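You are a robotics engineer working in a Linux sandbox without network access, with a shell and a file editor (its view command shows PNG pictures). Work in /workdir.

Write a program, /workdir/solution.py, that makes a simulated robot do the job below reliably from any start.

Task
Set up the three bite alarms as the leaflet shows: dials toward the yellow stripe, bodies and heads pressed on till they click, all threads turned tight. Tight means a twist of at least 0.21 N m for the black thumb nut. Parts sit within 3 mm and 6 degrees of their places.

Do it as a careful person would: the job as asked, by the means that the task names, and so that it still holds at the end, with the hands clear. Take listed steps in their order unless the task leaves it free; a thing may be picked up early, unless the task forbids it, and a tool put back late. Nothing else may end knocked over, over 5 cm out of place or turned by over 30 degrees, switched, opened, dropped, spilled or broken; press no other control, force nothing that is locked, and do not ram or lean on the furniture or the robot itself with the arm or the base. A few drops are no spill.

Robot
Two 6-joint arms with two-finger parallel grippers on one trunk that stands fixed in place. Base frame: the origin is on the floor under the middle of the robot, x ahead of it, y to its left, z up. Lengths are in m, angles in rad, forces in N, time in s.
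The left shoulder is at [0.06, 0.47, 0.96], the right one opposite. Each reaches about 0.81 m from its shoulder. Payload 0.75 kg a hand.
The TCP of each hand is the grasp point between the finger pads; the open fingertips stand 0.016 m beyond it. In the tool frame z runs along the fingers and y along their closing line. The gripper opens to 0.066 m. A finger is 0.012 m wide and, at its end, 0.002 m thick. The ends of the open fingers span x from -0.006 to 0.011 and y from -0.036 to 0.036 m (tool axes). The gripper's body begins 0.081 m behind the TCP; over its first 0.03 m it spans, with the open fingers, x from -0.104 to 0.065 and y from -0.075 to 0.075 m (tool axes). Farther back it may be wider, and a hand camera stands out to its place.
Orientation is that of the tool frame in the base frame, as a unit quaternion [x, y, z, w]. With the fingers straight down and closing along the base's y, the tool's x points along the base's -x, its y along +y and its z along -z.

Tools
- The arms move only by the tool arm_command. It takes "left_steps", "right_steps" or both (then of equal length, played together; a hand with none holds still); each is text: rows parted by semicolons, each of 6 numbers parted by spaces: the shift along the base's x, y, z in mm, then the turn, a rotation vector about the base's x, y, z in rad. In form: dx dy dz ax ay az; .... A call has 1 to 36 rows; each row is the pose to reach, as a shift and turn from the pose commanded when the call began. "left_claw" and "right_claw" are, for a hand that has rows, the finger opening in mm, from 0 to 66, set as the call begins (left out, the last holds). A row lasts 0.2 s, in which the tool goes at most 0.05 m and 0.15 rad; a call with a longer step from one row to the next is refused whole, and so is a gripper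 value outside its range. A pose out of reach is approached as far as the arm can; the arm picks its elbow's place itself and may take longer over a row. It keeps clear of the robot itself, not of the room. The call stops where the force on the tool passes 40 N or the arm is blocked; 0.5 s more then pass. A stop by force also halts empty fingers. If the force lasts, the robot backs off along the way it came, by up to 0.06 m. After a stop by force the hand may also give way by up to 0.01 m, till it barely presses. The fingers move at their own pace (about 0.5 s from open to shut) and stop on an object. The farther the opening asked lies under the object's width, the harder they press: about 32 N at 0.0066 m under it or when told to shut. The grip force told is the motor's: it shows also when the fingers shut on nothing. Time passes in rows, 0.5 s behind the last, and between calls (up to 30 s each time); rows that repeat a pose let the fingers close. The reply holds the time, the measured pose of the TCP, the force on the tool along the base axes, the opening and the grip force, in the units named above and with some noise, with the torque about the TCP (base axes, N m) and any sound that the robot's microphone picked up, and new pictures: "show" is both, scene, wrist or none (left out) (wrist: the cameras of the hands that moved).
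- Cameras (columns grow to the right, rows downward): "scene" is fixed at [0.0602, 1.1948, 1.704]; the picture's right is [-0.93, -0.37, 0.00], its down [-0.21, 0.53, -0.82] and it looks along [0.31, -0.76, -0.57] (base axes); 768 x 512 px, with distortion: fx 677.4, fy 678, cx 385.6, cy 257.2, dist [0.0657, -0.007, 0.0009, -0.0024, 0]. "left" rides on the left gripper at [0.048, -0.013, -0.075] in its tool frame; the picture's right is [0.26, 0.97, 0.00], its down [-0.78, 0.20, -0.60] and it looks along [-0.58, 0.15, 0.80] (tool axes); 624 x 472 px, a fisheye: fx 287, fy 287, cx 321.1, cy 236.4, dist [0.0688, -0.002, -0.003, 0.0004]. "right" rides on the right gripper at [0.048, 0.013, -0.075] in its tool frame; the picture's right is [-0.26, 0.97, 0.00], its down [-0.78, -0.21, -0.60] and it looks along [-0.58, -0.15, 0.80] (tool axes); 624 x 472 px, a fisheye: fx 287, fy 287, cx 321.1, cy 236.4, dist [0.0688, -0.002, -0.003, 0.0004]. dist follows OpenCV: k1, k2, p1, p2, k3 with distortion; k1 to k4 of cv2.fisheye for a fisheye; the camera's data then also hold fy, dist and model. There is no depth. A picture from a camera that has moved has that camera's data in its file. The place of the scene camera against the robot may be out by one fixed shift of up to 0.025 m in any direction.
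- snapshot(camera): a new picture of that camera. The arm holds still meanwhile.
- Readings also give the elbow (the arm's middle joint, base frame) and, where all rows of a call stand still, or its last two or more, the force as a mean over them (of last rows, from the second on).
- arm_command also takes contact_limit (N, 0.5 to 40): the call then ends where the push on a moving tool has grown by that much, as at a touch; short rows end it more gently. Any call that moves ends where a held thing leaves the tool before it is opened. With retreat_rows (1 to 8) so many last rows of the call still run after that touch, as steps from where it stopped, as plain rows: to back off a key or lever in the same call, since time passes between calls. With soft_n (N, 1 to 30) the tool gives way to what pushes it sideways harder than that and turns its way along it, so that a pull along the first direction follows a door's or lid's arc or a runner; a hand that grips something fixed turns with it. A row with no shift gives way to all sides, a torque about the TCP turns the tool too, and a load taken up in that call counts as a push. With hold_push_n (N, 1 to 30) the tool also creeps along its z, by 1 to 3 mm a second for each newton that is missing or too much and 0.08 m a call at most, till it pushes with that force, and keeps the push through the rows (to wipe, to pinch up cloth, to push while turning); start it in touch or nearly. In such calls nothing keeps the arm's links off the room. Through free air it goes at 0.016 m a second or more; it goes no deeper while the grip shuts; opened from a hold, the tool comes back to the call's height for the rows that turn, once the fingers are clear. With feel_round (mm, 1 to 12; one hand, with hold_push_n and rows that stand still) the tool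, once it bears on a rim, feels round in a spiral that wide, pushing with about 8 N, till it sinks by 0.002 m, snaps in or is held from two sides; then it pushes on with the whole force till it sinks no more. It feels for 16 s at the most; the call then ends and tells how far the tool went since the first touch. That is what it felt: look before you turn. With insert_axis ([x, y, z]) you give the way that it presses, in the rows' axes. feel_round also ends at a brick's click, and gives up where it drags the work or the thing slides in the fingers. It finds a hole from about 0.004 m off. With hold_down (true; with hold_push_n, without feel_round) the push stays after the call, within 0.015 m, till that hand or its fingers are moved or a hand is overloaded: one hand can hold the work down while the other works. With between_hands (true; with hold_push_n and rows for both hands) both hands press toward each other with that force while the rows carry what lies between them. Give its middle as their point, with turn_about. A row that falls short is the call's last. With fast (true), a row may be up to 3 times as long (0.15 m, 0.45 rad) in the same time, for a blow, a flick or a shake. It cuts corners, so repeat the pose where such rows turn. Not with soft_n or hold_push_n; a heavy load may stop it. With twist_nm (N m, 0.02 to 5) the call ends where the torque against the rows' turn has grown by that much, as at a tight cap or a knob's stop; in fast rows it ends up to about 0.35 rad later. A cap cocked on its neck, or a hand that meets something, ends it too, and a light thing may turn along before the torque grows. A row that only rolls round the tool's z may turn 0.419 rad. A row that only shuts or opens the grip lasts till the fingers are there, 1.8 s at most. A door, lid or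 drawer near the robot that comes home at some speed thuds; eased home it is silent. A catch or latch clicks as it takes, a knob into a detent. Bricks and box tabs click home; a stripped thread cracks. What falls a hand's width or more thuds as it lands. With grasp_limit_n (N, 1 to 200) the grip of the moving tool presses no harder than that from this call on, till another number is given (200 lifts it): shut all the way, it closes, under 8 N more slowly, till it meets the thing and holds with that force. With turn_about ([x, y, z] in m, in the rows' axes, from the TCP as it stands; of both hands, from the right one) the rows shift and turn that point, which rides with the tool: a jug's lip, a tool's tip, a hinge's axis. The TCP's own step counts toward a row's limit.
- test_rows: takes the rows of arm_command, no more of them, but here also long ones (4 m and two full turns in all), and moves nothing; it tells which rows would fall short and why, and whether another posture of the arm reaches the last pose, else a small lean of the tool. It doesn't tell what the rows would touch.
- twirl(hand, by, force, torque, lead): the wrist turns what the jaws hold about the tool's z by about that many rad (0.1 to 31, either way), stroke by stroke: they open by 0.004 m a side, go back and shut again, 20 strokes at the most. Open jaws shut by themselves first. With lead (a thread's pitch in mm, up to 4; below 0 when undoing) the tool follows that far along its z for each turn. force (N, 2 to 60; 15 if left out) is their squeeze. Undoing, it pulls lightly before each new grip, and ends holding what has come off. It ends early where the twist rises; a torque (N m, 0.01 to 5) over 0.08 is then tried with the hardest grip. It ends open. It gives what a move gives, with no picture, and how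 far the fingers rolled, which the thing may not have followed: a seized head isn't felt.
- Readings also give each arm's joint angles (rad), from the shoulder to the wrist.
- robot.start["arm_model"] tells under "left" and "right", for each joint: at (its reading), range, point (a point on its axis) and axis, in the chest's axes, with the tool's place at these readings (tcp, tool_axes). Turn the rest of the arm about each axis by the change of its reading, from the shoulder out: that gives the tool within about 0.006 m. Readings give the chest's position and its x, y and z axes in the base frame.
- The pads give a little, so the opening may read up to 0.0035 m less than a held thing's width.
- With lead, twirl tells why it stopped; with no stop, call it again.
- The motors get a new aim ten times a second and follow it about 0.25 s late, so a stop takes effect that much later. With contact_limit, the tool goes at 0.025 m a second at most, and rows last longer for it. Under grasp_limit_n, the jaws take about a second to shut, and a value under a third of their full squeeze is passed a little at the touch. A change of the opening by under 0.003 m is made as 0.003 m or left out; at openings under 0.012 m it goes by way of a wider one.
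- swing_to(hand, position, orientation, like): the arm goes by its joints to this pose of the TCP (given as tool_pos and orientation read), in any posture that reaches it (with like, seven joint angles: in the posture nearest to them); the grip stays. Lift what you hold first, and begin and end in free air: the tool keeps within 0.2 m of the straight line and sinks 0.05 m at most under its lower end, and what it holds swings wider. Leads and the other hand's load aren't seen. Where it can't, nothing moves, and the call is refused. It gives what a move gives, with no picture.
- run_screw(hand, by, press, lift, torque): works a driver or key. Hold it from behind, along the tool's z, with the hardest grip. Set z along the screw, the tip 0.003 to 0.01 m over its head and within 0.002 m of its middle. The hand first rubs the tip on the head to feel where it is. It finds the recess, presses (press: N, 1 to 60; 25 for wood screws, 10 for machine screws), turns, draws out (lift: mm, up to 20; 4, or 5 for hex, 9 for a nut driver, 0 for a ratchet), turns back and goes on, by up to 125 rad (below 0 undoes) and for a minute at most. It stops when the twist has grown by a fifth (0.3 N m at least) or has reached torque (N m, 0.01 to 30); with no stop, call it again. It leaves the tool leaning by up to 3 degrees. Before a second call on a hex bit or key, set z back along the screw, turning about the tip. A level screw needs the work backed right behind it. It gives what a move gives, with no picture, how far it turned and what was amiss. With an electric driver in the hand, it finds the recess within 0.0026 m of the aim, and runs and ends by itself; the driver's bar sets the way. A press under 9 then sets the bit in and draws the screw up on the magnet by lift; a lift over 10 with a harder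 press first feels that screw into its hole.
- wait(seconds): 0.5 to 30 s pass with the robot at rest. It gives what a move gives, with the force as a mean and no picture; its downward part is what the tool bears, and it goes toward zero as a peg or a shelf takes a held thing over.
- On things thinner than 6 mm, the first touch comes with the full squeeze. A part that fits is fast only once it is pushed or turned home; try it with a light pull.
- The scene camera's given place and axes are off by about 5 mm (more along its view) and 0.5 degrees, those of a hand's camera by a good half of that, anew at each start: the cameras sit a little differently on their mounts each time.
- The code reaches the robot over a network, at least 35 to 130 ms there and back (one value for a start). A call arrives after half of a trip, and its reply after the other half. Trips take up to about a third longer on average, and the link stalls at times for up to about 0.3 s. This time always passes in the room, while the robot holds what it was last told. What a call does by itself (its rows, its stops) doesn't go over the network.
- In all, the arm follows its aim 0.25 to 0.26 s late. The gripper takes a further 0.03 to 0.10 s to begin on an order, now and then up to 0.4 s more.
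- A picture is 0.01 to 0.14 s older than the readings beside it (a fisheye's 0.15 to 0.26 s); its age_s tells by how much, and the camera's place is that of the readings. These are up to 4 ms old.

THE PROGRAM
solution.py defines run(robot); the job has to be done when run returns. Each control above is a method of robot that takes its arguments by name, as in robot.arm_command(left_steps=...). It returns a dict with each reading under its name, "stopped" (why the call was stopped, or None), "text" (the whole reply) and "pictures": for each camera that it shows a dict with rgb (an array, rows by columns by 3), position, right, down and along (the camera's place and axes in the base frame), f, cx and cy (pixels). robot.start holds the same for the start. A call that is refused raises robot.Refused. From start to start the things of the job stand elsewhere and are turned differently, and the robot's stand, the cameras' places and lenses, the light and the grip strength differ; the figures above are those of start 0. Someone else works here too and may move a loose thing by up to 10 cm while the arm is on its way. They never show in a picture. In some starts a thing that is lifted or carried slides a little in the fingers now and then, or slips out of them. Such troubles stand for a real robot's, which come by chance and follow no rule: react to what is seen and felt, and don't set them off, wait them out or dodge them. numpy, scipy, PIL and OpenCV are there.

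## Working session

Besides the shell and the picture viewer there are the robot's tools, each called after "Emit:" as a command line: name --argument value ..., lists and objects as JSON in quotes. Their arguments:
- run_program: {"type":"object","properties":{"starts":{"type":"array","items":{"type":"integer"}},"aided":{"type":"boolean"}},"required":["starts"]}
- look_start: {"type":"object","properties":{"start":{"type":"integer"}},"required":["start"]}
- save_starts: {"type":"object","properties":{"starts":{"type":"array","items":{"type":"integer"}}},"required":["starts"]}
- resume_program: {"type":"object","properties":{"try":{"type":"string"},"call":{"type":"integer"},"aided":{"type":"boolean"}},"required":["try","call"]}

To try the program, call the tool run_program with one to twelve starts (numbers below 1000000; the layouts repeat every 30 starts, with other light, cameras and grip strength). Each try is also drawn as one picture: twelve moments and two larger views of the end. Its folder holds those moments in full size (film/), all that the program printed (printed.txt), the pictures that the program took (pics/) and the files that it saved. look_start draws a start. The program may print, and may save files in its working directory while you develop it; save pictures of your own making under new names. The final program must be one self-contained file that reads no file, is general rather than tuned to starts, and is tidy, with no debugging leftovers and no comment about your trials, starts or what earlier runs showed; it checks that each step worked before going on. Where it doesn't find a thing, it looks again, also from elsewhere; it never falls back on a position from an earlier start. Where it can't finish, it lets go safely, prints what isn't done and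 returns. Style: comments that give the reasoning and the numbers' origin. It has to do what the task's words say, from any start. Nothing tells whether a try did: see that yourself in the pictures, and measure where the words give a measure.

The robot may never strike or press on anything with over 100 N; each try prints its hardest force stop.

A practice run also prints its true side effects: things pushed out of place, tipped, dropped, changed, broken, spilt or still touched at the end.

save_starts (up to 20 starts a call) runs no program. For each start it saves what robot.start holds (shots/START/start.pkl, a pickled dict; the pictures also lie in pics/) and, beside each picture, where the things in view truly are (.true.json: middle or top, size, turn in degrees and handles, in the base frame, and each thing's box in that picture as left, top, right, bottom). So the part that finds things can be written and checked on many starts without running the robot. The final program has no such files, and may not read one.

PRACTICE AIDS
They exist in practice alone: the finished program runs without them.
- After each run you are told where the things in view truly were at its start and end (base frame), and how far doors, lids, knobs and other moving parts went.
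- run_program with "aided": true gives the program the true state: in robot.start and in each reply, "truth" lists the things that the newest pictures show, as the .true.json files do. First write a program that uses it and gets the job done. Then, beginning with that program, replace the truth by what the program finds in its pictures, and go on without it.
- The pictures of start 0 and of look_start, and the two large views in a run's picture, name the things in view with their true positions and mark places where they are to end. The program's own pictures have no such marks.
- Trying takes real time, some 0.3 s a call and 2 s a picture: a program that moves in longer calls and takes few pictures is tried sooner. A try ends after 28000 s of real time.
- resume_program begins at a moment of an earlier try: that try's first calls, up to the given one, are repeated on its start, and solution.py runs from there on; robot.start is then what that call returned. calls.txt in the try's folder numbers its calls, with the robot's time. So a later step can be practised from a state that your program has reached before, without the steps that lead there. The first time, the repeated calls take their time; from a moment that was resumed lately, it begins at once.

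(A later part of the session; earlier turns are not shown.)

```bash
cd /workdir; cat src/d_vision.py src/e_linkage.py src/f_arm.py
```

```text
# ---------------------------------------------------------------------------
# Seeing: fit the edges of known shapes to a picture
# ---------------------------------------------------------------------------

WOOD = np.array([180., 142., 97.])   # pictures are balanced so that the table reads this


def ramp(value, low, high):
    return np.clip((value - low) / (high - low), 0, 1)


def likeness(rgb):
    """How much each balanced colour looks like each of PAINTS (0 to 1, last axis).

    With u = log(r/g) and v = log(b/g), wood lies near (0.2, -0.4), red (1.3, -0.4), green
    (-0.6, -0.8), blue (-0.4, 0.5), orange (0.45, -1.4) and yellow (0.1, -1.0).
    """
    r, g, b = np.moveaxis(rgb + 4, -1, 0)
    u, v = np.log(r / g), np.log(b / g)
    red = ramp(u, 0.48, 0.75) * ramp(v, -0.95, -0.7)
    green = ramp(u, 0.05, -0.2) * ramp(v, -0.1, -0.3)
    blue = ramp(v - u, 0.0, 0.3) * ramp(v, -0.05, 0.15)
    yellow = ramp(v, -0.5, -0.75) * ramp(u, -0.2, -0.05) * ramp(u, 0.36, 0.26)
    orange = ramp(v, -0.6, -0.85) * ramp(u, 0.12, 0.25) * ramp(u, 0.85, 0.7)
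    # Black faces mirror the table a little, so the darkest ones may be brownish.
    top = np.maximum(np.maximum(r, g), b)
    grey = (np.minimum(np.minimum(r, g), b) + 10) / (top + 10)
    black = np.maximum(ramp(top, 105, 65) * ramp(grey, 0.46, 0.62),
                       ramp(top, 75, 55) * ramp(grey, 0.39, 0.48))
    # At a grazing angle they turn as light as mid grey under the sky, or dark brown over the table.
    dull = np.maximum(ramp(top, 165, 130) * ramp(grey, 0.66, 0.76), ramp(top, 120, 90) * ramp(grey, 0.39, 0.48))
    plain = 1 - np.max([red, green, blue, yellow], 0)
    return np.stack([np.ones_like(r), plain, dull, black, red, green, blue, yellow, orange], -1)


class Picture:
    """A hand camera's picture and its fisheye lens (cv2.fisheye's model)."""

    def __init__(self, data, balance):
        self.rgb = cv2.GaussianBlur(data['rgb'].astype(np.float32), (0, 0), 0.6) * balance
        self.focal = np.array([data['f'], data['fy']])
        self.centre = np.array([data['cx'], data['cy']])
        self.bend = np.r_[np.array(data['dist'])[::-1], 1.0]

    def project(self, points):
        across = np.hypot(points[:, 0], points[:, 1]) + 1e-12
        angle = np.arctan2(across, points[:, 2])
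        scale = angle * np.polyval(self.bend, angle ** 2) / across
        return points[:, :2] * scale[:, None] * self.focal + self.centre

    def rays(self, pixels):
        flat = (pixels - self.centre) / self.focal
        angle = radius = np.linalg.norm(flat, axis=1)
        for _ in range(8):
            angle = radius / np.polyval(self.bend, angle ** 2)
        return np.c_[unit(flat) * np.sin(angle)[:, None], np.cos(angle)]

    def shows(self, pixels, margin=4):
        """Inside the frame and inside the lens's circle (1.13 focal lengths wide)."""
        size = np.array(self.rgb.shape[1::-1])
        return (((pixels > margin) & (pixels < size - 1 - margin)).all(-1)
                & (np.linalg.norm((pixels - self.centre) / self.focal, axis=-1) < 1.12))

    def at(self, pixels):
        grid = pixels.astype(np.float32)
        return cv2.remap(self.rgb, grid[..., 0], grid[..., 1], cv2.INTER_LINEAR,
                         borderMode=cv2.BORDER_REPLICATE)


class Item:
    """A shape expected in a picture.

    Its pose is in the room's frame, or in the camera's if it rides with the
    hand.  With a covariance the pose is fitted, else it is taken as it is.
    After the fit, `seen` tells how many edge samples should show and `match`
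    which part of them does.
    """

    def __init__(self, shape, pose, cov=None, rides=False, measured=True):
        self.shape, self.pose, self.cov = shape, pose, cov
        self.rides, self.measured = rides, measured
        self.seen = self.match = 0.0

    def in_camera(self, eye):
        return self.pose if self.rides else eye.inv @ self.pose

    @property
    def evidence(self):
        """For comparing guesses: edges that show speak for one, edges that do not against it."""
        return self.seen * (self.match - 0.3)


class Edges:
    """The samples of one item that should show, and the picture's edges near them."""

    def __init__(self, picture, item, eye, items, reach):
        shape, pose = item.shape, item.in_camera(eye)
        view = unit(pose.inv.p - shape.points)
        first, second = (view * shape.first).sum(1), (view * shape.second).sum(1)
        keep = (np.maximum(first, second) > 0.08) & ~shape.outline_only
        keep |= shape.outline_only & (first * second < 0)
        keep &= picture.shows(picture.project(pose @ shape.points))
        for other in items:
            into_other = other.in_camera(eye).inv
            keep[keep] = ~other.shape.hides(into_other.p, (into_other @ pose) @ shape.points[keep])
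        self.count = keep.sum()
        if not self.count:
            return
        first, second = first[keep], second[keep]
        self.points = pose @ shape.points[keep]
        self.pixels = picture.project(self.points)
        self.slope = np.stack([picture.project(self.points + 1e-5 * e) - self.pixels
                               for e in np.eye(3)], -1) / 1e-5
        along = np.einsum('nij,nj->ni', self.slope, shape.along[keep] @ pose.R.T)
        # Samples closer than 3 px in the picture tell the same thing twice.
        self.weight = shape.weight[keep] * np.minimum(1, np.linalg.norm(along, axis=1) / 3)
        along = unit(along)
        self.normal = along[:, ::-1] * [1, -1]
        into = np.einsum('nij,nj->ni', self.slope, shape.into[keep] @ pose.R.T)
        self.normal *= np.where((self.normal * into).sum(1) > 0, -1, 1)[:, None]
        # The normal now leads from the first face to the second, or to what lies beyond.
        paints = shape.paints[keep]
        inner = np.where(first > 0, paints[:, 0], paints[:, 1])
        outline = np.minimum(first, second) <= 0
        # An edge between two faces of one paint may well not show, nor one of a face seen
        # edge-on.  Where they show they help the fit, but they do not count toward the match.
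        self.telling = ((outline | (paints[:, 0] != paints[:, 1]))
                        * np.where(shape.outline_only[keep], 1, ramp(np.maximum(first, second), 0.1, 0.3)))
        self.search(picture, along, inner, paints[:, 1], outline, reach)

    def search(self, picture, along, inner, outer, outline, reach):
        """Score every half pixel across each sample as the place of its edge."""
        steps = np.arange(-reach - 3.5, reach + 3.6, 0.5)
        line = self.pixels[:, None] + steps[:, None] * self.normal[:, None]
        colours = np.mean([picture.at(line + side * along[:, None]) for side in (-1.2, 0, 1.2)], 0)
        change = np.linalg.norm(colours[:, 2:] - colours[:, :-2], axis=-1)
        like = likeness(colours)
        inside, beyond = (like[np.arange(self.count), :, paint] for paint in (inner, outer))
        # Colour blurs more than brightness, so each side is tried both 2 and 3.5 px off the edge.
        ends = 1 - 0.7 * np.minimum(inside[:, 11:-3], inside[:, 14:]) * (inner > 2)[:, None]
        fits = (np.maximum(inside[:, :-14], inside[:, 3:-11])
                * np.where(outline[:, None], ends, np.maximum(beyond[:, 11:-3], beyond[:, 14:])))
        left, mid, right = change[:, 5:-7], change[:, 6:-6], change[:, 7:-5]
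        contrast = mid / (colours[:, 7:-7].mean(-1) + 30)
        # Wood grain and sensor noise stay under a contrast of about 0.05 a pixel.
        score = contrast ** 2 / (contrast ** 2 + 0.06 ** 2) * (0.05 + 0.95 * fits)
        self.peak = score * ((mid >= left) & (mid > right))
        self.steps = steps[7:-7]
        self.offsets = self.steps + 0.5 * np.clip(
            (left - right) / (2 * np.minimum(left - 2 * mid + right, -1e-6)), -1, 1)

    def best_shift(self, reach):
        """The shift of the whole item in the picture that most edges agree with."""
        span = np.arange(-reach, reach + 0.1)
        shifts = np.stack(np.meshgrid(span, span), -1).reshape(-1, 2)
        shifts = shifts[np.linalg.norm(shifts, axis=1) <= reach]
        broad = cv2.GaussianBlur(cv2.dilate(self.peak.astype(np.float32), np.ones((1, 3))), (9, 1), 2)
        cells = np.rint((self.normal @ shifts.T - self.steps[0]) * 2).astype(int)
        votes = self.weight @ np.take_along_axis(broad, cells, 1)
        return shifts[np.argmax(votes * (1 - 0.2 * (shifts ** 2).sum(1) / reach ** 2))]

    def nearest(self, expected, width):
        """Offset and trust of the likeliest edge about `width` px from the expected offset."""
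        worth = self.peak * np.exp(-0.5 * ((self.offsets - expected[:, None]) / width) ** 2)
        pick = np.arange(self.count), worth.argmax(1)
        return self.offsets[pick], worth[pick]

    def jacobian(self, frame, origin):
        """Offsets' change with a shift and turn about `origin`, given in `frame`'s axes."""
        pull = np.einsum('ni,nij->nj', self.normal, self.slope)
        return np.c_[pull @ frame, np.cross(self.points - origin, pull) @ frame]


def fit(picture, items, eye=Pose(), eye_cov=None, reach=12):
    """Fit the items' poses, and the camera's if it has a covariance, to the picture.

    The first pass looks `reach` px around, the later ones ever more narrowly.
    Returns the camera's pose and covariance; the items are changed in place.
    """
    camera = Item(None, eye, eye_cov)
    free = [item for item in [camera] + items if item.cov is not None]
    slots = {item: slice(6 * i, 6 * i + 6) for i, item in enumerate(free)}
    priors = [item.pose for item in free]
    prior = np.zeros((6 * len(free),) * 2)
    for item in free:
        prior[slots[item], slots[item]] = np.linalg.inv(item.cov)
    for span, widths in ((reach, (3, 3, 2.5, 2)), (5, (2.5, 2, 1.5)), (4, (1.5, 1.2, 1, 1))):
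        found = []
        for item in items:
            edges = Edges(picture, item, camera.pose, items, span) if item.measured else None
            item.seen = item.match = 0.0
            if edges and edges.count:
                J = np.zeros((edges.count, len(prior)))
                frame = np.eye(3) if item.rides else camera.pose.R.T
                if item in slots:
                    J[:, slots[item]] = edges.jacobian(frame, item.in_camera(camera.pose).p)
                if camera in slots and not item.rides:
                    J[:, slots[camera]] = -edges.jacobian(frame, 0)
                shift = edges.best_shift(span) if span > 5 else np.zeros(2)
                found.append([item, edges, J, edges.normal @ shift])
        drift = np.ravel([item.pose - pose for item, pose in zip(free, priors)])
        for width in widths:
            information, pull = prior.copy(), -prior @ drift
            for item, edges, J, expected in found:
                offsets, worth = edges.nearest(expected, width)
                # One sample counts as good to 1 px: errors along an edge go together.
                weight = worth * edges.weight
                information += J.T @ (J * weight[:, None])
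                pull += J.T @ (weight * offsets)
                item.seen = edges.weight @ edges.telling
                item.match = weight @ edges.telling / (item.seen + 1e-6)
            step = np.linalg.solve(information, pull)
            for entry in found:
                entry[3] = entry[2] @ step
        for item in free:
            item.pose = item.pose + step[slots[item]]
    cov = np.linalg.inv(information)
    for item in free:
        item.cov = cov[slots[item], slots[item]]
    return camera.pose, camera.cov


# ---------------------------------------------------------------------------
# The arms' geometry.  The room's frame is the base frame raised to the table top.
# ---------------------------------------------------------------------------

TABLE = 0.74   # a usual table; only the first guess, each arm measures its height over it

# Upper arm, forearm, wrist to TCP, and the crank in the upper arm: from robot.start["arm_model"].
UPPER, FORE, HAND, CRANK = 0.3059, 0.300, 0.1997, 0.196


def about_z(angle):
    c, s = math.cos(angle), math.sin(angle)
    return np.array([[c, -s, 0], [s, c, 0], [0, 0, 1]])


def about_y(angle):
    c, s = math.cos(angle), math.sin(angle)
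    return np.array([[c, 0, s], [0, 1, 0], [-s, 0, c]])


def pointing(tilt, heading=0.0):
    """Tool axes with the fingers `tilt` off straight down toward `heading`, camera behind them."""
    return about_z(heading) @ about_y(-tilt) @ np.diag([-1., 1, -1])


def linkage(q):
    """The tool's pose from the shoulder, and each joint's axis and a point on it."""
    waist = about_z(q[0])
    elbow = waist @ about_y(q[1] + CRANK)[:, 2] * UPPER
    forearm = waist @ about_y(q[1] + q[2])
    wrist = elbow + forearm[:, 2] * FORE
    rolled = forearm @ about_z(q[3])
    tool = rolled @ about_y(q[4]) @ about_z(q[5])
    axes = np.array([EZ, waist[:, 1], waist[:, 1], forearm[:, 2], rolled[:, 1], tool[:, 2]])
    points = np.array([0 * EZ, 0 * EZ, elbow, wrist, wrist, wrist])
    return Pose(wrist + tool[:, 2] * HAND, tool), axes, points


def jacobian(q):
    """The tool's shift and turn per radian of each joint (6 by 6)."""
    tool, axes, points = linkage(q)
    return np.r_[np.cross(axes, tool.p - points).T, axes.T]


def joints_for(tool):
    """Joint angles, elbow up, that put the tool at this pose from the shoulder; None if too far."""
    x, y, z = tool.p - tool.R[:, 2] * HAND
    span = math.hypot(x, y, z)
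    if not 0.1 < span < UPPER + FORE:
        return None
    waist, pitch = math.atan2(y, x), math.atan2(math.hypot(x, y), z)
    upper = pitch - math.acos((UPPER ** 2 + span ** 2 - FORE ** 2) / (2 * UPPER * span))
    fore = pitch + math.acos((FORE ** 2 + span ** 2 - UPPER ** 2) / (2 * FORE * span))
    rest = (about_z(waist) @ about_y(fore)).T @ tool.R
    return np.array([waist, upper - CRANK, fore - upper + CRANK, math.atan2(rest[1, 2], rest[0, 2]),
                     math.acos(np.clip(rest[2, 2], -1, 1)), math.atan2(rest[2, 1], -rest[2, 0])])
# ---------------------------------------------------------------------------
# One arm: where it truly is, and how to get its soft joints to a pose
# ---------------------------------------------------------------------------

class Trouble(Exception):
    """A step did not work out; the job looks again and goes on from what it sees."""


OPEN = 0.066

# Joint stiffness in N m/rad, from the force readings while pressing on the table.
STIFFNESS = np.array([90, 265, 400, 70, 120, 20.])


class Arm:
    """Joint angles q leave out the fixed third reading and turn the same way in both arms.

    `errors` is what the readings miss, learned from the pictures: the joints' offsets (6), the
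    sag of shoulder, elbow and wrist (3), shifts of the shoulder (3) and of the fingers (3), and
    a rest (6) that only holds near the posture of the last picture.
    """

    DOUBT = np.r_[0.015, 0.015, 0.015, 0.03, 0.03, 0.07, 0.015, 0.015, 0.015,
                  np.array([4, 4, 12, 3, 3, 3, 1.2, 1.2, 1.2]) * MM, np.full(3, 0.4 * DEG)]

    def __init__(self, robot, name):
        self.robot, self.name = robot, name
        self.side = 1 if name == 'left' else -1
        self.signs = np.array([-self.side, 1, 1, -self.side, 1, -self.side])
        model = robot.start['arm_model'][name]
        self.shoulder = np.add(robot.start['chest position'], model['point'][1]) - TABLE * EZ
        self.limits = np.delete(model['range'], 2, 0) + (0.01, -0.01)
        self.errors = np.zeros(len(self.DOUBT))
        self.trim = np.zeros(6)   # what this arm's joints trail by beyond `lead`
        self.aim = None           # commanded joints
        self.heard = self.stopped = self.picture = None   # of the last move
        self.load = None          # the thing in the fingers
        self.grip = None          # its pose in the tool frame
        self.grip_cov = None
        self.read(robot.start)
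        self.anchor = self.q

    def read(self, reply):
        self.reply = reply
        self.q = np.delete(reply[self.name + '_joint angles'], 2) * self.signs
        self.gap = reply[self.name + '_finger_gap']
        self.force = np.array(reply.get(self.name + '_mean force', reply[self.name + '_ft_force']))
        self.moment = np.array(reply[self.name + '_moment'])

    # -- where the tool truly is

    def nearness(self, q):
        """How much of the rest still holds: it fades over about half a radian of joint travel."""
        return math.exp(-np.linalg.norm((q - self.anchor) * (1, 1, 1, 0.5, 0.5, 0.3)) / 0.5)

    @staticmethod
    def bent(q, errors):
        fore = math.sin(q[1] + q[2])
        hand = math.sin(q[1] + q[2] + q[4])
        levers = math.sin(q[1] + CRANK) + fore - 1.5, fore - 0.9, hand - 0.5
        return q + errors[:6] + np.insert(errors[6:9] * levers, (0, 2, 3), 0)

    def tool_at(self, q, errors=None):
        errors = self.errors if errors is None else errors
        tool = linkage(self.bent(q, errors))[0] @ Pose(errors[12:15])
        return tool + (self.shoulder + errors[9:12]) + self.nearness(q) * errors[15:]

    @property
    def tool(self):
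        return self.tool_at(self.q)

    @property
    def eye(self):
        return self.tool @ self.mount

    def joints(self, tool):
        """The readings at which the tool is truly at this pose; None if that is out of reach."""
        errors, rest, q = self.errors, np.zeros(6), None
        for _ in range(2):
            true = joints_for((tool + -rest) @ Pose(-errors[12:15]) + -(self.shoulder + errors[9:12]))
            if true is None:
                return None
            q = 2 * true - self.bent(true - errors[:6], errors) - errors[:6]
            rest = self.nearness(q) * errors[15:]
        return q if (self.limits[:, 0] < q).all() and (q < self.limits[:, 1]).all() else None

    def correct(self, step):
        self.errors = self.errors + step

    def sway(self, point):
        """How the errors shift and turn a point that rides with the tool (6 rows)."""
        tool = self.tool
        held = Pose(tool.inv @ point)
        return np.array([((self.tool_at(self.q, self.errors + 1e-5 * e) @ held) - (tool @ held)) / 1e-5
                         for e in np.eye(len(self.errors))]).T

    # -- moving

    def lead(self, q, ways):
        """How far the aim must be from q for the joints to rest there, coming these ways (-1 to 1).

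        Friction and weight in mrad, fitted to moves in free air; the shoulder's grow with reach.
        """
        tool, axes, points = linkage(q)
        sink = -np.cross(axes, tool.p - 0.1 * tool.R[:, 2] - points)[:, 2]
        friction = np.array([2.6, 2.5 + 39 * sink[1], 8.6, 2.6, 3.8, 3.7])
        weight = np.array([0, -1, 20, 0, -3.5, 0]) - np.array([0, 50, 80, 125, 0, 0]) * sink
        return (friction * ways + weight) * 1e-3 + self.trim

    def swing(self, q):
        """Go to q by the robot's own way.  Only this tells the commanded pose for certain."""
        tool = linkage(q)[0]
        self.read(self.robot.swing_to(
            hand=self.name, position=(tool.p + self.shoulder + TABLE * EZ).tolist(),
            orientation=Rotation.from_matrix(tool.R).as_quat().tolist(),
            like=np.insert(q * self.signs, 2, 0).tolist()))
        self.aim = q

    def send(self, aims, claw=None, show=False, pace=1.0, rest=2, **options):
        """Command these joint aims in turn, then stand for `rest` rows.

        At pace 1 a row is just under the robot's limit of 0.05 m and 0.15 rad.
        """
        rows, last = [], self.aim
        for aim in np.clip(aims, *self.limits.T):
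            speeds = [np.linalg.norm((jacobian(q) @ (aim - last)).reshape(2, 3), axis=1) / (0.043, 0.13)
                      for q in np.linspace(last, aim, 5)]
            count = int(max(np.max(speeds), np.abs(aim - last).max() / 0.3) / pace) + 1
            rows += [last + (aim - last) * (i + 1) / count for i in range(count)]
            last = aim
        rows += [last] * rest
        if claw is not None:
            options[self.name + '_claw'] = float(np.clip(claw, 0, OPEN) / MM)
        self.heard, self.stopped = '', None
        while rows and not self.stopped:
            batch, rows = rows[:36], rows[36:]
            origin = linkage(self.aim)[0]
            options[self.name + '_steps'] = ';'.join(
                '%.3f %.3f %.3f %.6f %.6f %.6f' % tuple((linkage(row)[0] - origin) / ([MM] * 3 + [1] * 3))
                for row in batch)
            self.read(self.robot.arm_command(show='wrist' if show and not rows else 'none', **options))
            self.aim, self.stopped, pictures = batch[-1], self.reply['stopped'], self.reply['pictures']
            self.heard += ''.join(line for line in self.reply['text'].splitlines() if line.startswith('heard'))
            if self.stopped or 'out of reach' in self.reply['text']:
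                # The robot has changed the commanded pose, and rows count from there.
                self.stopped = self.stopped or 'out of reach'
                self.swing(self.q + self.lead(self.q, 0))
                if show:
                    pictures = self.robot.snapshot(camera=self.name)['pictures']
            self.picture = pictures.get(self.name)

    def follow(self, path, push=None, **options):
        """Lead the joints along a list of angles.  `push` is a force and torque to add at the end."""
        aims, last, ways = [], self.q, np.zeros(6)
        for q in path:
            # A joint with less than 3 mrad to go is left in the middle of its friction.
            now = np.where(np.abs(q - last) > 0.003, np.sign(q - last), ways)
            if (now != ways)[1:3].any():
                # Take up the big joints' friction first, or the small ones would run ahead.
                aims.append(last + self.lead(last, now))
            aims.append(q + self.lead(q, now))
            before, last, ways = last, q, now
        if push is not None:
            aims.append(aims[-1] + jacobian(last).T @ push / STIFFNESS)
        self.send(aims, **options)
        if push is None and not self.stopped:
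            # Every call ends about 5 mrad off at random, so the trim is learned slowly.
            short = np.clip(last - self.q, -0.012, 0.012) * (np.abs(last - before) > 0.003)
            self.trim = np.clip(self.trim + 0.15 * short, -0.015, 0.015)

    def line(self, goal):
        """Joint angles every 15 mm along the straight way to a tool pose."""
        start = self.tool
        way = goal - start
        count = int(max(np.linalg.norm(way[:3]) / 0.015, np.linalg.norm(way[3:]) / 0.1)) + 1
        path = [self.joints(start + way * (i + 1) / count) for i in range(count)]
        if path[-1] is None:
            raise Trouble('out of reach')
        return [q for q in path if q is not None]

    def go(self, goal, **options):
        self.follow(self.line(goal), **options)

    def set_claw(self, gap, rows=3, **options):
        """Work the fingers with the joints at rest in the middle of their friction."""
        self.send([self.q + self.lead(self.q, 0)], claw=gap, rest=rows, **options)
```

```bash
cd /workdir; cat src/g_room.py src/h_looking.py
```

```text
# ---------------------------------------------------------------------------
# The room: what is where, kept up to date from every picture
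# ---------------------------------------------------------------------------

# A thing on the table is free along it; the table holds its height and lean.
def standing(shift_mm, turn_deg):
    return spread((shift_mm, shift_mm, 0.2), (0.2, 0.2, turn_deg))


# Between the pads a thing can slide and swing, but hardly move along their closing line.
BETWEEN_PADS = spread((3, 1, 3), (2, 5, 2))
PINCH = np.array([3, 0, 10]) * MM   # where the fingertips bear, in the tool frame
UPRIGHT = Pose()


class Thing:
    def __init__(self, name, shape, period=2 * np.pi, colour=None):
        self.name, self.shape, self.colour = name, shape, colour
        self.period = period   # the turn about its z after which it looks the same
        self.pose = None       # None while not found
        self.rests = [UPRIGHT]
        self.grasps, self.lift = [], 0.03   # ways to take it, and how far it then goes straight up
        self.held = False
        self.place = None      # where it has been mounted
        self.state = None      # what the last picture told: 'seen', 'missed' or None (not in view)
        self.match = 0.0

    def correct(self, step):
        if self.pose:
            self.pose = self.pose + step


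class Belief:
    """One covariance over the arms' errors and the things' poses (a Kalman filter).

    Because they share it, a picture ties the hand to the things in it to a fraction of a
    millimetre, though neither is known that well in the room.
    """

    def __init__(self, arms, things):
        sizes = [len(Arm.DOUBT)] * len(arms) + [6] * len(things)
        ends = np.cumsum(sizes)
        self.slots = {owner: slice(end - size, end)
                      for owner, size, end in zip(arms + things, sizes, ends)}
        self.cov = np.zeros((ends[-1], ends[-1]))
        for arm in arms:
            self.assume(arm, np.diag(Arm.DOUBT ** 2))

    def assume(self, owner, cov):
        slot = self.slots[owner]
        self.cov[slot, :] = self.cov[:, slot] = 0
        self.cov[slot, slot] = cov

    def loosen(self, owner, cov):
        self.cov[self.slots[owner], self.slots[owner]] += cov

    def tie(self, thing, base, play):
        """From now on the thing goes with its base, but for some play."""
        lever = np.eye(6)
        lever[:3, 3:] = np.cross(np.eye(3), thing.pose.p - base.pose.p).T
        slot, rows = self.slots[thing], lever @ self.cov[self.slots[base]]
        self.cov[slot, :], self.cov[:, slot] = rows, rows.T
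        self.cov[slot, slot] = rows[:, self.slots[base]] @ lever.T + play

    def moved(self, arm):
        """Fade the arm's rest error with its way since the last picture."""
        # Even a short way leaves a little doubt: the readings come in steps of 1.5 mrad.
        keep = min(arm.nearness(arm.q), 0.95)
        rest = slice(self.slots[arm].stop - 6, self.slots[arm].stop)
        self.cov[rest, :] *= keep
        self.cov[:, rest] *= keep
        self.cov[rest, rest] += (1 - keep ** 2) * np.diag(Arm.DOUBT[-6:] ** 2)
        arm.errors[-6:] *= keep
        arm.anchor = arm.q

    def view(self, arm, thing, pose):
        """How the state moves the thing against the arm's camera, and the doubt that follows."""
        H = np.zeros((6, len(self.cov)))
        H[:, self.slots[arm]] = -arm.sway(pose.p)
        H[:, self.slots[thing]] = np.eye(6)
        # The shapes and the lens are good to about 0.3 mm and 0.3 degrees.
        return H, H @ self.cov @ H.T + spread(0.3, 0.3)

    def update(self, H, before, after, step):
        """Take over a fit that moved the thing by `step` and shrank its doubt."""
        gain = self.cov @ H.T @ np.linalg.inv(before)
        self.cov -= gain @ (before - after) @ gain.T
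        self.cov = (self.cov + self.cov.T) / 2
        for owner, slot in self.slots.items():
            owner.correct(gain[slot] @ step)


class Sight:
    """One picture of an arm's camera, and the work of telling what it shows."""

    def __init__(self, room, arm, data):
        self.room, self.arm = room, arm
        self.picture, self.eye = Picture(data, arm.balance), arm.eye
        self.hand = [Item(fingers(round(arm.gap / MM)), arm.mount.inv, rides=True, measured=False)]

    def screens(self, but=None):
        """All that may hide something."""
        items = [Item(thing.shape, thing.pose, measured=False) for thing in self.room.things + [self.room.block]
                 if thing.pose and thing is not but and not thing.held]
        if self.arm.load not in (None, but):
            items.append(Item(self.arm.load.shape, self.arm.mount.inv @ self.arm.grip, None, True, False))
        return self.hand + items

    def reach(self, point, cov):
        """Three times the doubt about a point, in pixels."""
        distance = np.linalg.norm(point - self.eye.p)
        doubt = np.sqrt(np.linalg.eigvalsh(cov[:3, :3])[-1])
        return int(np.clip(3 * doubt / distance * self.picture.focal[0], 6, 24))

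    def try_pose(self, thing, pose, cov, reach):
        item = Item(thing.shape, pose, cov.copy())
        fit(self.picture, [item] + self.screens(thing), self.eye, reach=reach)
        return item

    def check(self, thing, again=True):
        """Refine a known thing's pose, or note that it is not where it should be."""
        thing.state = None
        middle = self.eye.inv @ (thing.pose @ thing.shape.middle)
        # Beyond 0.45 m a millimetre is less than two thirds of a pixel.
        if middle[2] < -thing.shape.radius or np.linalg.norm(middle) > 0.45:
            return
        H, cov = self.room.belief.view(self.arm, thing, thing.pose)
        item = self.try_pose(thing, thing.pose, cov, self.reach(thing.pose.p, cov))
        if item.seen < 10:
            return
        step = item.pose - thing.pose
        thing.match = item.match
        surprise = step @ np.linalg.solve(cov, step)
        if item.match > 0.55 and surprise > 30 and again:
            # Plainly there, but not quite where it was: it or the arm has given way.
            self.room.belief.loosen(thing, standing(4, 3) * (thing is not self.room.plate))
            self.room.belief.loosen(self.arm, np.diag(Arm.DOUBT ** 2 * (np.arange(21) > 14)) * 4)
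            self.check(thing, False)
        elif item.match > 0.38 and surprise < 40:
            thing.state = 'seen'
            self.room.belief.update(H, cov, item.cov, step)
            self.eye = self.arm.eye
            if thing.colour and thing.period > np.pi and self.dials_behind(thing, thing.pose):
                thing.pose = thing.pose @ upright(0, 0, 0, np.pi)
        else:
            thing.state = 'missed'

    def dials_behind(self, body, pose):
        """A body's outline is the same from behind; only the dark panel tells its front."""
        eye = self.eye
        for face in (-1, 1):
            points = pose @ (cuboid([16.5 * face], (-9, 0, 9), (15, 25, 35, 48)) * MM)
            clear = unit(eye.p - points) @ pose.R[:, 0] * face > 0.3
            pixels = self.picture.project(eye.inv @ points)
            clear &= self.picture.shows(pixels)
            for item in self.screens(body):
                into = (eye @ item.in_camera(eye)).inv
                clear &= ~item.shape.hides(into @ eye.p, into @ points)
            if clear.sum() >= 5:
                painted = likeness(self.picture.at(pixels[clear][None]))[..., PAINTS.index(body.colour)]
                return painted.mean() > 0.75 if face < 0 else painted.mean() < 0.25
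        return False

    def check_load(self):
        """Refine how the held thing sits in the fingers, where it may have slid down or swung."""
        arm, thing = self.arm, self.arm.load
        turned = np.kron(np.eye(2), arm.mount.R.T)

        def fitted(grip, cov):
            item = Item(thing.shape, arm.mount.inv @ grip, turned @ cov @ turned.T, True)
            fit(self.picture, [item] + self.screens(thing), self.eye, reach=16)
            return item

        def likeliest(kept, grips):
            other = max((fitted(grip, BETWEEN_PADS) for grip in grips), key=lambda item: item.evidence)
            return other if other.evidence > 1.1 * abs(kept.evidence) + 2 else kept

        down = unit(-arm.tool.R[2] * (1, 0, 1))
        item = fitted(arm.grip, arm.grip_cov)
        item = likeliest(item, [arm.grip + down * slide * MM for slide in (0, 6, 12, 18, 24, 30)])
        item = likeliest(item, [Pose(PINCH, about_y(swing * DEG)) @ Pose(-PINCH) @ arm.mount @ item.pose
                                for swing in (-20, -10, 10, 20)])
        thing.match = item.match
        thing.state = 'seen' if item.seen > 10 and item.match > 0.3 else 'missed'
        if thing.state == 'seen':
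            arm.grip, arm.grip_cov = arm.mount @ item.pose, turned.T @ item.cov @ turned

    # -- finding things anew

    def cover(self, items):
        """Mask of the pixels that these items take."""
        mask = np.zeros(self.picture.rgb.shape[:2], np.uint8)
        for item in items:
            pose = item.in_camera(self.eye)
            for corners in item.shape.corners:
                # Straight edges bend in a fisheye picture, so cut each solid into many points.
                mix = np.linspace(0, 1, 5)[:, None, None, None]
                points = pose @ (corners[:8, None] * mix + corners[None] * (1 - mix)).reshape(-1, 3)
                points = points[points[:, 2] > 0.005]
                if len(points):
                    outline = cv2.convexHull(self.picture.project(points).round().astype(np.int32))
                    cv2.fillConvexPoly(mask, outline, 1)
        return cv2.dilate(mask, np.ones((3, 3))) > 0

    def on_level(self, pixel, height):
        eye = self.eye
        ray = eye.R @ self.picture.rays(np.array([pixel]))[0]
        return eye.p + ray * (height - eye.p[2]) / min(ray[2], -1e-3)

    def probes(self, shape, pose):
        """Pixels that should (weight above 0) and should not (below 0) have the shape's paints."""
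        found = []
        for paints, corners in shape.blobs:
            hull = cv2.convexHull(self.picture.project((self.eye.inv @ pose) @ corners)
                                  .astype(np.float32))[:, 0]
            way = np.r_[0, np.cumsum(np.linalg.norm(np.roll(hull, -1, 0) - hull, axis=1))]
            rim = np.stack([np.interp(np.linspace(0, way[-1], 24, endpoint=False), way, np.r_[c, c[0]])
                            for c in hull.T], 1)
            out = unit(np.roll(rim, -1, 0) - np.roll(rim, 1, 0))[:, ::-1] * (1, -1)
            share = 1 / 24 / len(shape.blobs)
            found += [(paints, np.r_[rim - 2 * out, (rim + rim.mean(0)) / 2], share / 2),
                      (paints[:1], rim + 2.5 * out, -share)]
        return found

    def guesses(self, thing, layer, pixel, size):
        """Poses on the table that explain a blob, with their scores (1 at best)."""
        shape = thing.shape
        span = np.arange(-size, size + 1, max(2, size // 7))
        shifts = np.stack(np.meshgrid(span, span), -1).reshape(-1, 2)
        for rest in thing.rests:
            anchor = rest @ shape.blobs[0][1].mean(0)
            period = thing.period if rest.lean < 0.1 else 2 * np.pi
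            # Steps of yaw that move the shape's far end by 5 mm.
            for yaw in np.arange(0, period, 0.005 / np.linalg.norm((shape.high - shape.middle)[:2])):
                def placed(where):
                    return Pose(self.on_level(where, anchor[2]) - about_z(yaw) @ anchor,
                                about_z(yaw)) @ rest

                votes = 0
                for paints, pixels, weight in self.probes(shape, placed(pixel)):
                    cells = np.clip(pixels.round().astype(int) + shifts[:, None], 0,
                                    np.array(self.picture.rgb.shape[1::-1]) - 1)
                    votes += weight * layer(paints)[cells[..., 1], cells[..., 0]].sum(1)
                yield votes.max(), placed(pixel + shifts[votes.argmax()])

    def blobs(self, thing, layer):
        """Middle and size (px) of the blobs on the table that might be a piece of this thing."""
        paints, corners = thing.shape.blobs[0]
        mask = cv2.morphologyEx((layer(paints[:1]) > 0.5).astype(np.uint8), cv2.MORPH_OPEN,
                                np.ones((3, 3)))
        _, _, stats, middles = cv2.connectedComponentsWithStats(mask)
        sides = np.sort(np.ptp(corners, axis=0))
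        for (_, _, width, height, area), pixel in zip(stats[1:], middles[1:]):
            point = self.on_level(pixel, corners[:, 2].mean())
            scale = self.picture.focal[0] / np.linalg.norm(point - self.eye.p)
            if within_reach(point) and 0.15 < area / (sides[1] * sides[2] * scale ** 2) < 5:
                yield pixel, int(min(max(width, height, sides[2] * scale) / 2, 28))

    def search(self, wanted):
        """Look for these things among the blobs that no other thing explains."""
        like = likeness(self.picture.rgb)
        like[~self.picture.shows(np.indices(like.shape[:2]).T[..., ::-1].swapaxes(0, 1))] = 0
        for thing in wanted:
            thing.state = None
        while wanted:
            taken = self.cover(self.hand + [Item(thing.shape, thing.pose) for thing in self.room.things
                                            if thing.state == 'seen' and thing.shape.radius < 0.1])
            layer = functools.lru_cache(None)(lambda paints: like[..., paints].max(-1) * ~taken)
            finds = []
            for thing in {thing.shape: thing for thing in wanted[::-1]}.values():
                for pixel, size in self.blobs(thing, layer):
                    ranked = sorted(self.guesses(thing, layer, pixel, size), key=lambda g: -g[0])
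                    for score, pose in ranked[:4]:
                        if score > 0.6:
                            finds.append(self.weigh(thing, pose, score))
            finds = sorted((find for find in finds if find[0] > 0), key=lambda find: -find[0])
            accepted = []
            for _, thing, pose in finds:
                twins = [other for other in wanted if other.shape is thing.shape]
                if twins and not self.collides(thing, pose, wanted):
                    # Of equal things, take the one that was last seen nearest to here.
                    accepted += self.accept(min(twins, key=lambda twin: np.linalg.norm(
                        twin.pose.p - pose.p) if twin.pose else 0.04), pose)
                    wanted = [other for other in wanted if other not in accepted]
            if not accepted:
                return

    def collides(self, thing, pose, but):
        """Whether the thing, at this pose, would have its middle in or right by another."""
        middle = pose @ thing.shape.middle[None]
        return any(other.shape.distance(other.pose.inv @ middle) < 0.005
                   for other in self.room.things + [self.room.block]
                   if other.pose and not other.held and other not in but)

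    def weigh(self, thing, pose, score):
        """Fit a guess's edges; its worth is 0 unless both edges and paints agree."""
        sway = self.arm.sway(pose.p)
        slot = self.room.belief.slots[self.arm]
        item = self.try_pose(thing, pose, sway @ self.room.belief.cov[slot, slot] @ sway.T
                             + standing(10, 10), 6)
        return item.evidence * score * (item.match * score > thing.shape.merit and item.seen > 12), thing, pose

    def accept(self, thing, pose):
        before, thing.pose = thing.pose, pose
        self.room.belief.assume(thing, standing(20, 10))
        self.check(thing)
        if thing.state != 'seen':
            thing.pose = before
        return [thing] if thing.state == 'seen' else []


def within_reach(point):
    """On the part of the table that an arm can work on."""
    return point[0] > 0.2 and math.hypot(point[0] - 0.06, abs(point[1]) - 0.47) < 0.78
class Room:
    """The arms, the things, and the pictures that keep their places known."""

    def __init__(self, robot):
        self.robot = robot
        self.arms = [Arm(robot, 'left'), Arm(robot, 'right')]
        post, nut, battery = post_shape(), nut_shape(), battery_shape()
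        self.plate = Thing('plate', plate_shape())
        self.bar = Thing('bar', bar_shape())
        self.posts = [Thing('post', post, np.pi / 2) for _ in POSTS_Y]
        self.nuts = [Thing('nut', nut, 0.1) for _ in POSTS_Y]
        self.bodies = {c: Thing(c + ' body', body_shape(c), colour=c) for c in PEGS_Y}
        self.batteries = [Thing('battery', battery, np.pi) for _ in PEGS_Y]
        self.heads = {c: Thing(c + ' head', head_shape(c), np.pi, c) for c in PEGS_Y}
        self.things = [self.plate, self.bar, *self.bodies.values(), *self.heads.values(),
                       *self.posts, *self.batteries, *self.nuts]
        self.block = Thing('block', block_shape())
        for thing in self.posts:
            thing.rests = [Pose(0.006 * EZ)]   # the floor of the block's holes
            thing.grasps, thing.lift = grasps((60, 85), dict.fromkeys((0, 90, 180, -90), 16)), 0.04
        self.bar.grasps = grasps([21], {0: 10.5})   # by its middle peg
        for thing in self.nuts:
            thing.grasps = grasps([12.5], dict.fromkeys(range(-75, 76, 15), 30))
        for thing in self.bodies.values():
            thing.grasps = grasps((40, 52), {0: 44, 180: 44})
        for thing in self.batteries:
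            thing.grasps = grasps([38], {0: 26.2, 180: 26.2, 90: 17.5, -90: 17.5})
        for thing in self.heads.values():
            thing.grasps = grasps([22], {0: 44, 180: 44, 90: 32, -90: 32}) + grasps([46], {0: 44, 180: 44})
        self.belief = Belief(self.arms, self.things)
        for arm in self.arms:
            self.mount_camera(arm, robot.start['pictures'][arm.name])

    def mount_camera(self, arm, data):
        """Balance the camera's colours on the table, and find its true place from the fingers."""
        r, g, b = np.moveaxis(data['rgb'].astype(float), -1, 0)
        wood = (r > g) & (g > b) & (r - b > 0.25 * r) & (r > 70)
        arm.balance = (WOOD / np.median(data['rgb'][wood], 0)).astype(np.float32)
        axes = Rotation.from_matrix(np.array([data['right'], data['down'], data['along']]).T)
        tool = Pose(arm.reply[arm.name + '_tool_pos'],
                    Rotation.from_quat(arm.reply[arm.name + '_orientation']).as_matrix())
        told = Pose(data['position'], axes.as_matrix()).inv @ tool
        picture, outline = Picture(data, arm.balance), finger_outline(arm.gap)
        tries = [Item(outline, told + depth * MM * EZ, spread(3, 0.3), True) for depth in range(-8, 9, 4)]
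        for item in tries:
            fit(picture, [item], reach=18)
        arm.mount = max(tries, key=lambda item: item.match).pose.inv

    def place_block(self):
        """The block shows too little against the table; it lies under the two posts, square to them."""
        a, b = sorted(self.posts, key=lambda post: post.pose.p[1])
        x, y, _ = b.pose.p - a.pose.p
        self.block.pose = upright(*(a.pose.p + b.pose.p)[:2] / 2, 0, math.atan2(-x, y))
        for post in self.posts:
            post.pose = Pose(post.pose.p, self.block.pose.R)
            self.belief.loosen(post, spread(0.5, 1))

    def see(self, arm, search=()):
        """Take in the picture of the arm's last call; look anew for the things in `search`."""
        sight = Sight(self, arm, arm.picture)
        self.belief.moved(arm)
        if arm.load:
            sight.check_load()
        for thing in self.things:
            if thing.pose and not thing.held:
                sight.check(thing)
        sight.search([thing for thing in search if thing.state != 'seen' or not thing.pose])
        if not self.block.pose and all(post.pose for post in self.posts):
            self.place_block()
        return sight
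```

```bash
cd /workdir; cat src/i_planning.py src/j_skills.py
```

```text
# ---------------------------------------------------------------------------
# Planning: which hand takes a thing how, and by which way it travels
# ---------------------------------------------------------------------------

class Grasp:
    """The tool's pose in a thing's frame, and the thing's width between the fingers."""

    def __init__(self, height, width, heading, tilt):
        self.pose = Pose(height * MM * EZ, pointing(tilt * DEG, heading * DEG)) @ Pose(-PINCH)
        self.width, self.tilt, self.height, self.heading = width * MM, tilt, height, heading
        self.opening = min(self.width + 0.022, OPEN)


def grasps(heights, widths):
    """Grasps at these heights (mm), with the width (mm) for each heading (degrees)."""
    return [Grasp(height, width, heading, tilt) for height in heights
            for heading, width in widths.items() for tilt in range(10, 71, 5)]


def shortfall(value, good):
    return max(0.0, 1 - value / good) ** 2


class Space:
    """The free room for an arm's hand, as the things stand now."""

    def __init__(self, room, arm, without=()):
        self.arm = arm
        things = [thing for thing in room.things + [room.block]
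                  if thing.pose and not thing.held and thing not in without]
        self.points = np.vstack([thing.pose @ thing.shape.cloud for thing in things] + [[9, 9, 9]])

    def clearance(self, tool, gap, load=None):
        """Distance of the hand from the things; with a load, also of that and from the table."""
        near = self.points[np.linalg.norm(self.points - tool @ (0, 0, -0.08), axis=1) < 0.28]
        shape = hand(round(gap / MM))
        # The fingertips may come right down to the table.
        least = (tool @ shape.cloud[shape.cloud[:, 2] < 0])[:, 2].min()
        if len(near):
            least = min(least, shape.distance(tool.inv @ near))
        if load:
            pose = tool @ self.arm.grip
            least = min(least, (pose @ load.shape.cloud)[:, 2].min(),
                        load.shape.distance(pose.inv @ self.points))
        return least

    def strain(self, tool):
        """A cost for holding this pose: high near a straight elbow or wrist, endless beyond."""
        q = self.arm.joints(tool)
        # Nearer to straight than this, the robot's own solver falls short of the rows.
        if q is None or q[2] - CRANK < 0.3 or q[4] < 0.3:
            return np.inf
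        # A hard press needs an aim about 0.07 rad beyond where the shoulder stands.
        spare = np.abs(self.arm.limits - q[:, None]).min() - 0.07
        # A wrist nearer than 0.22 m brings the gripper's body against the robot's own.
        if spare < 0 or (tool @ (0, 0, -HAND))[0] < 0.22:
            return np.inf
        return (6 * shortfall(q[2] - CRANK, 0.8) + 3 * shortfall(q[4], 0.8) + 2 * shortfall(spare, 0.12)
                + 0.1 * q[3] ** 2 + 0.02 * q[5] ** 4)

    def cost(self, pose, grasp, rise):
        """What it costs to take or leave a thing at `pose`, with a straight way `rise` above it."""
        tool = pose @ grasp.pose
        cost = max(self.strain(tool), self.strain(tool + rise * EZ))
        # The camera should see the thing's foot: the picture ends 0.8 rad from its middle.
        _, down, ahead = (tool @ self.arm.mount).inv @ (pose.p - 0.01 * EZ)
        cost += 2 * ramp(math.atan2(-down, ahead), 0.65, 0.95)
        for where in (tool, backed(tool), tool + rise * EZ):
            if cost < np.inf:
                clearance = self.clearance(where, grasp.opening)
                cost += 2 * shortfall(clearance, 0.02) if clearance > 0.003 else np.inf
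        return cost if self.strain(backed(tool)) < np.inf else np.inf

    def route(self, goal, gap):
        """Joint angles to pass on the way to the angles `goal`, 15 mm clear of everything."""
        arm = self.arm
        ends = [arm.tool, arm.tool_at(goal)]
        leeway = [self.clearance(end, gap, arm.load) for end in ends]

        @functools.lru_cache(None)
        def margin(a, b):
            """By how much the straight joint move keeps its distance; near the ends less will do."""
            a, b = np.array(a), np.array(b)
            count = int(np.abs(b - a).max() / 0.04) + 2
            tools = [arm.tool_at(q) for q in np.linspace(a, b, count)]
            return min(self.clearance(tool, gap, arm.load) - min(
                0.015, *(room - 0.002 + 0.15 * np.linalg.norm(tool.p - end.p)
                         for room, end in zip(leeway, ends))) for tool in tools)

        def detours(end, q):
            inward = unit((arm.shoulder - end.p) * (1, 1, 0))
            for up, back in ((0.04, 0), (0.02, 0.05), (0.08, 0.03), (0.03, 0.12), (0.14, 0.08),
                             (0.12, 0.2), (0.22, 0.15)):
                if self.strain(end + (up * EZ + back * inward)) < np.inf:
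                    yield tuple(arm.joints(end + (up * EZ + back * inward)))
            yield tuple(q)

        routes = sorted(([tuple(arm.q), a, b, tuple(goal)] for a in detours(ends[0], arm.q)
                         for b in detours(ends[1], goal)),
                        key=lambda route: np.linalg.norm(np.diff(route, axis=0), axis=1).sum())
        for route in routes:
            if all(margin(*leg) >= 0 for leg in ((route[0:2]), route[2:4], route[1:3])):
                return [np.array(b) for a, b in zip(route, route[1:]) if a != b]
        raise Trouble('no free way')


def backed(tool):
    """Where the open hand stands before a grasp and after letting go: 45 mm back along its fingers."""
    return tool @ Pose(-0.045 * EZ)


def options(room, thing, pose, rise, arms=None):
    """(cost, arm, grasp) for each way to hold the thing at this pose, the cheapest first."""
    found = []
    for arm in arms or room.arms:
        space = Space(room, arm, [thing])
        found += [(space.cost(pose, grasp, rise), arm, grasp) for grasp in thing.grasps]
    return sorted((option for option in found if option[0] < np.inf), key=lambda option: option[0])


def plan(room, thing, places, rise):
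    """The next carry toward one of `places`: (cost, arm, grasp, place, whether that is the last).

    No hand reaches both the far parts and all of the stand, and a grasp steep enough to get
    between other parts is too steep for the stand.  The thing is then put down on the way.
    """
    takes = options(room, thing, thing.pose, thing.lift)
    leaves = sorted(((cost, arm, grasp, place) for place in places
                     for cost, arm, grasp in options(room, thing, place, rise)), key=lambda o: o[0])
    # Placing needs the better posture, so it counts twice.
    plans = [(first + 2 * last, arm, grasp, place, True) for first, arm, grasp in takes
             for last, other, same, place in leaves if other is arm and same is grasp]
    if takes and leaves and min([p[0] for p in plans] + [np.inf]) > takes[0][0] + 2 * leaves[0][0] + 3:
        spaces = {arm: Space(room, arm, [thing]) for arm in room.arms}
        for spot in free_spots(spaces[room.arms[0]], thing):
            first, arm, grasp = min(((cost + spaces[arm].cost(spot, grasp, 0.03), arm, grasp)
                                     for cost, arm, grasp in varied(takes)), key=lambda o: o[0])
            last = min(2 * cost + spaces[arm].cost(spot, grasp, 0.03)
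                       for cost, arm, grasp, _ in varied(leaves))
            plans.append((first + last + 3, arm, grasp, spot, False))
    best = min(plans, key=lambda p: p[0], default=[np.inf])
    if best[0] == np.inf:
        raise Trouble('no way to take the %s to its place' % thing.name)
    return best


def varied(found):
    """The cheapest two options of each arm and heading."""
    kinds = {}
    for option in found:
        kinds.setdefault((option[1], option[2].heading), []).append(option)
    return [option for same in list(kinds.values())[:4] for option in same[:2]]


def free_spots(space, thing):
    """Poses on the table between the arms, with room for a hand around them."""
    for x, y in itertools.product((0.33, 0.38, 0.43, 0.48), np.arange(-0.2, 0.25, 0.05)):
        if np.linalg.norm(space.points[:, :2] - (x, y), axis=1).min() > thing.shape.radius / 2 + 0.03:
            for yaw in (-25, 0, 25):
                yield upright(x, y, 0, yaw * DEG)
# ---------------------------------------------------------------------------
# Handling: looking round, taking, carrying and putting down
# ---------------------------------------------------------------------------

# Where an arm looks from: x and y (toward its own side) of the TCP, its height, the tilt and the roll.
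# Together the pictures cover all that the arm can reach, and each spot from two sides.
VIEWS = ((0.40, 0.05, 0.22, 12, 0), (0.27, 0.15, 0.20, 0, 0), (0.42, 0.24, 0.21, 10, 0),
         (0.42, 0.44, 0.21, 10, 0), (0.54, 0.34, 0.21, 12, 0), (0.29, 0.40, 0.20, 0, 0),
         (0.53, 0.17, 0.23, 28, 0), (0.55, 0.52, 0.22, 12, 0),
         (0.64, 0.28, 0.19, 35, 150), (0.50, 0.18, 0.19, 30, 150), (0.58, 0.46, 0.19, 30, 150))
REST = (0.30, 0.52, 0.28, 10, 0)


class Hands:
    def __init__(self, robot):
        self.room = Room(robot)
        self.arms = self.room.arms
        for arm in self.arms:
            arm.swing(self.posture(arm, REST))
        self.busy = None   # the arm that is away from its rest

    @staticmethod
    def posture(arm, view):
        x, y, z, tilt, roll = view
        return joints_for(Pose(np.array([x, arm.side * y, z]) - arm.shoulder,
                               pointing(tilt * DEG) @ about_z(arm.side * roll * DEG)))

    def travel(self, arm, q, gap=None, **options):
        """Take the arm to the joint angles q, clear of the things, with the other one at rest."""
        if self.busy not in (None, arm):
            self.park(self.busy)
        self.busy = arm
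        gap = arm.gap if gap is None or arm.load else gap
        arm.follow(Space(self.room, arm).route(q, max(gap, arm.gap)),
                   claw=None if arm.load else gap, **options)

    def park(self, arm):
        self.travel(arm, self.posture(arm, REST), rest=0)
        self.busy = None

    def survey(self):
        """Look from place after place until everything has been found."""
        room = self.room
        for views in (VIEWS[:5], VIEWS[5:]):
            for arm in sorted(self.arms, key=lambda arm: arm is not self.busy):
                for view in views:
                    if any(not thing.pose for thing in room.things):
                        self.travel(arm, self.posture(arm, view), OPEN, show=True)
                        room.see(arm, [t for t in room.things if not t.pose or t.state == 'missed'])

    def steer(self, arm, goal, point, within, tries=5):
        """Move and look until a point of the tool frame is within (mm along x, y, z; degrees) of
        where it would be with the tool at `goal()`.  Returns whether it got there."""
        for attempt in range(tries + 1):
            off = (goal() @ Pose(point)) - (arm.tool @ Pose(point))
            if (np.abs(np.r_[off[:3] / MM, np.linalg.norm(off[3:]) / DEG]) < within).all():
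                return True
            if attempt < tries:
                arm.go(goal(), show=True)
                self.room.see(arm)
        return False

    def take(self, arm, thing, grasp):
        room = self.room

        def goal():
            return thing.pose @ grasp.pose

        self.travel(arm, arm.joints(backed(goal())), OPEN, show=True)
        room.see(arm, [thing])
        if thing.state != 'seen':
            raise Trouble('the %s is not where it was' % thing.name)
        arm.go(goal(), claw=grasp.opening, show=True)
        room.see(arm)
        self.steer(arm, goal, PINCH, (1.5, 2.5, 2, 2.5), 3)
        arm.set_claw(0, 5)
        # The pads give, so the opening reads up to 3.5 mm under the width.
        if not -0.005 < arm.gap - grasp.width < 0.002:
            arm.set_claw(grasp.opening)
            arm.go(backed(arm.tool))
            raise Trouble('the fingers missed the %s' % thing.name)
        # The fingers centre the thing and square it up to their pads.
        slip = (arm.tool.inv @ thing.pose @ grasp.pose) - Pose()
        arm.grip = (Pose() + slip * (1, 0, 1, 0, 1, 0)) @ grasp.pose.inv
        arm.load, arm.grip_cov, thing.held = thing, spread(2, 3), True
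        arm.go(arm.tool + thing.lift * EZ, show=True)
        room.see(arm)

    def let_go(self, arm, grasp, pose):
        """Open the fingers and draw them back from the thing, which should then stand at `pose`."""
        thing = arm.load
        thing.pose, thing.held, arm.load = pose, False, None
        arm.set_claw(grasp.width + 0.016)
        arm.go(backed(arm.tool), show=True)

    def lower(self, arm, pose, height, **options):
        """Take the held thing to this height over a pose, and look.  Returns how it lies from the pose."""
        arm.go((pose() + height * EZ) @ arm.grip.inv, show=True, **options)
        self.room.see(arm)
        return (arm.tool @ arm.grip) - pose()

    def put_down(self, arm, grasp, spot):
        thing = arm.load
        self.travel(arm, arm.joints((spot + 0.015 * EZ) @ arm.grip.inv), show=True)
        self.room.see(arm)
        self.lower(arm, lambda: spot, -0.004, push=np.zeros(6))
        pose = arm.tool @ arm.grip
        self.let_go(arm, grasp, upright(*pose.p[:2], 0, pose.yaw))
        self.room.belief.assume(thing, standing(3, 3))
        self.room.see(arm)

    def hover(self, arm, place):
        """Bring the held thing to 4 mm over the mouth of its place."""
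        self.travel(arm, arm.joints((place.pose() + (place.depth + 0.018) * EZ) @ arm.grip.inv), show=True)
        self.room.see(arm)
        for _ in range(3):
            off = self.lower(arm, place.pose, place.depth + 0.005)
            if np.linalg.norm(off[:2]) < 0.002:
                break

    def enter(self, arm, place):
        """Lower the thing into its place; where it lands on the rim, feel round for the way in."""
        for radius in (0, 2, 3, 4):
            arm.grip_cov = arm.grip_cov + spread(0.7, 1.5)
            sunk = place.depth - 0.009
            if radius:
                self.lower(arm, place.pose, place.depth + 0.004)
                goal = (place.pose() + sunk * EZ) @ arm.grip.inv
                turns = np.linspace(0, 1, 25)
                arm.follow([arm.joints(goal + radius * MM * math.sin(np.pi * s) * np.array(
                    [math.cos(6 * np.pi * s), math.sin(6 * np.pi * s), 0])) for s in turns], push=np.zeros(6), show=True)
                self.room.see(arm)
                off = (arm.tool @ arm.grip) - place.pose()
            else:
                off = self.lower(arm, place.pose, sunk, push=np.zeros(6))
            if off[2] < place.depth - 0.0035:
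                return
        raise Trouble('the %s does not go in' % arm.load.name)

    def press(self, arm, place, force):
        arm.grip_cov = arm.grip_cov + spread(0.7, 1.5)
        return self.lower(arm, place.pose, 0, push=np.r_[0, 0, -force, 0, 0, 0], rest=3)


class Place:
    """Where a part belongs: at `seat` on its base, after going `depth` deep into or over it."""

    def __init__(self, base, seat, depth):
        self.base, self.seat, self.depth = base, seat, depth * MM

    def pose(self):
        return self.base.pose @ self.seat
```

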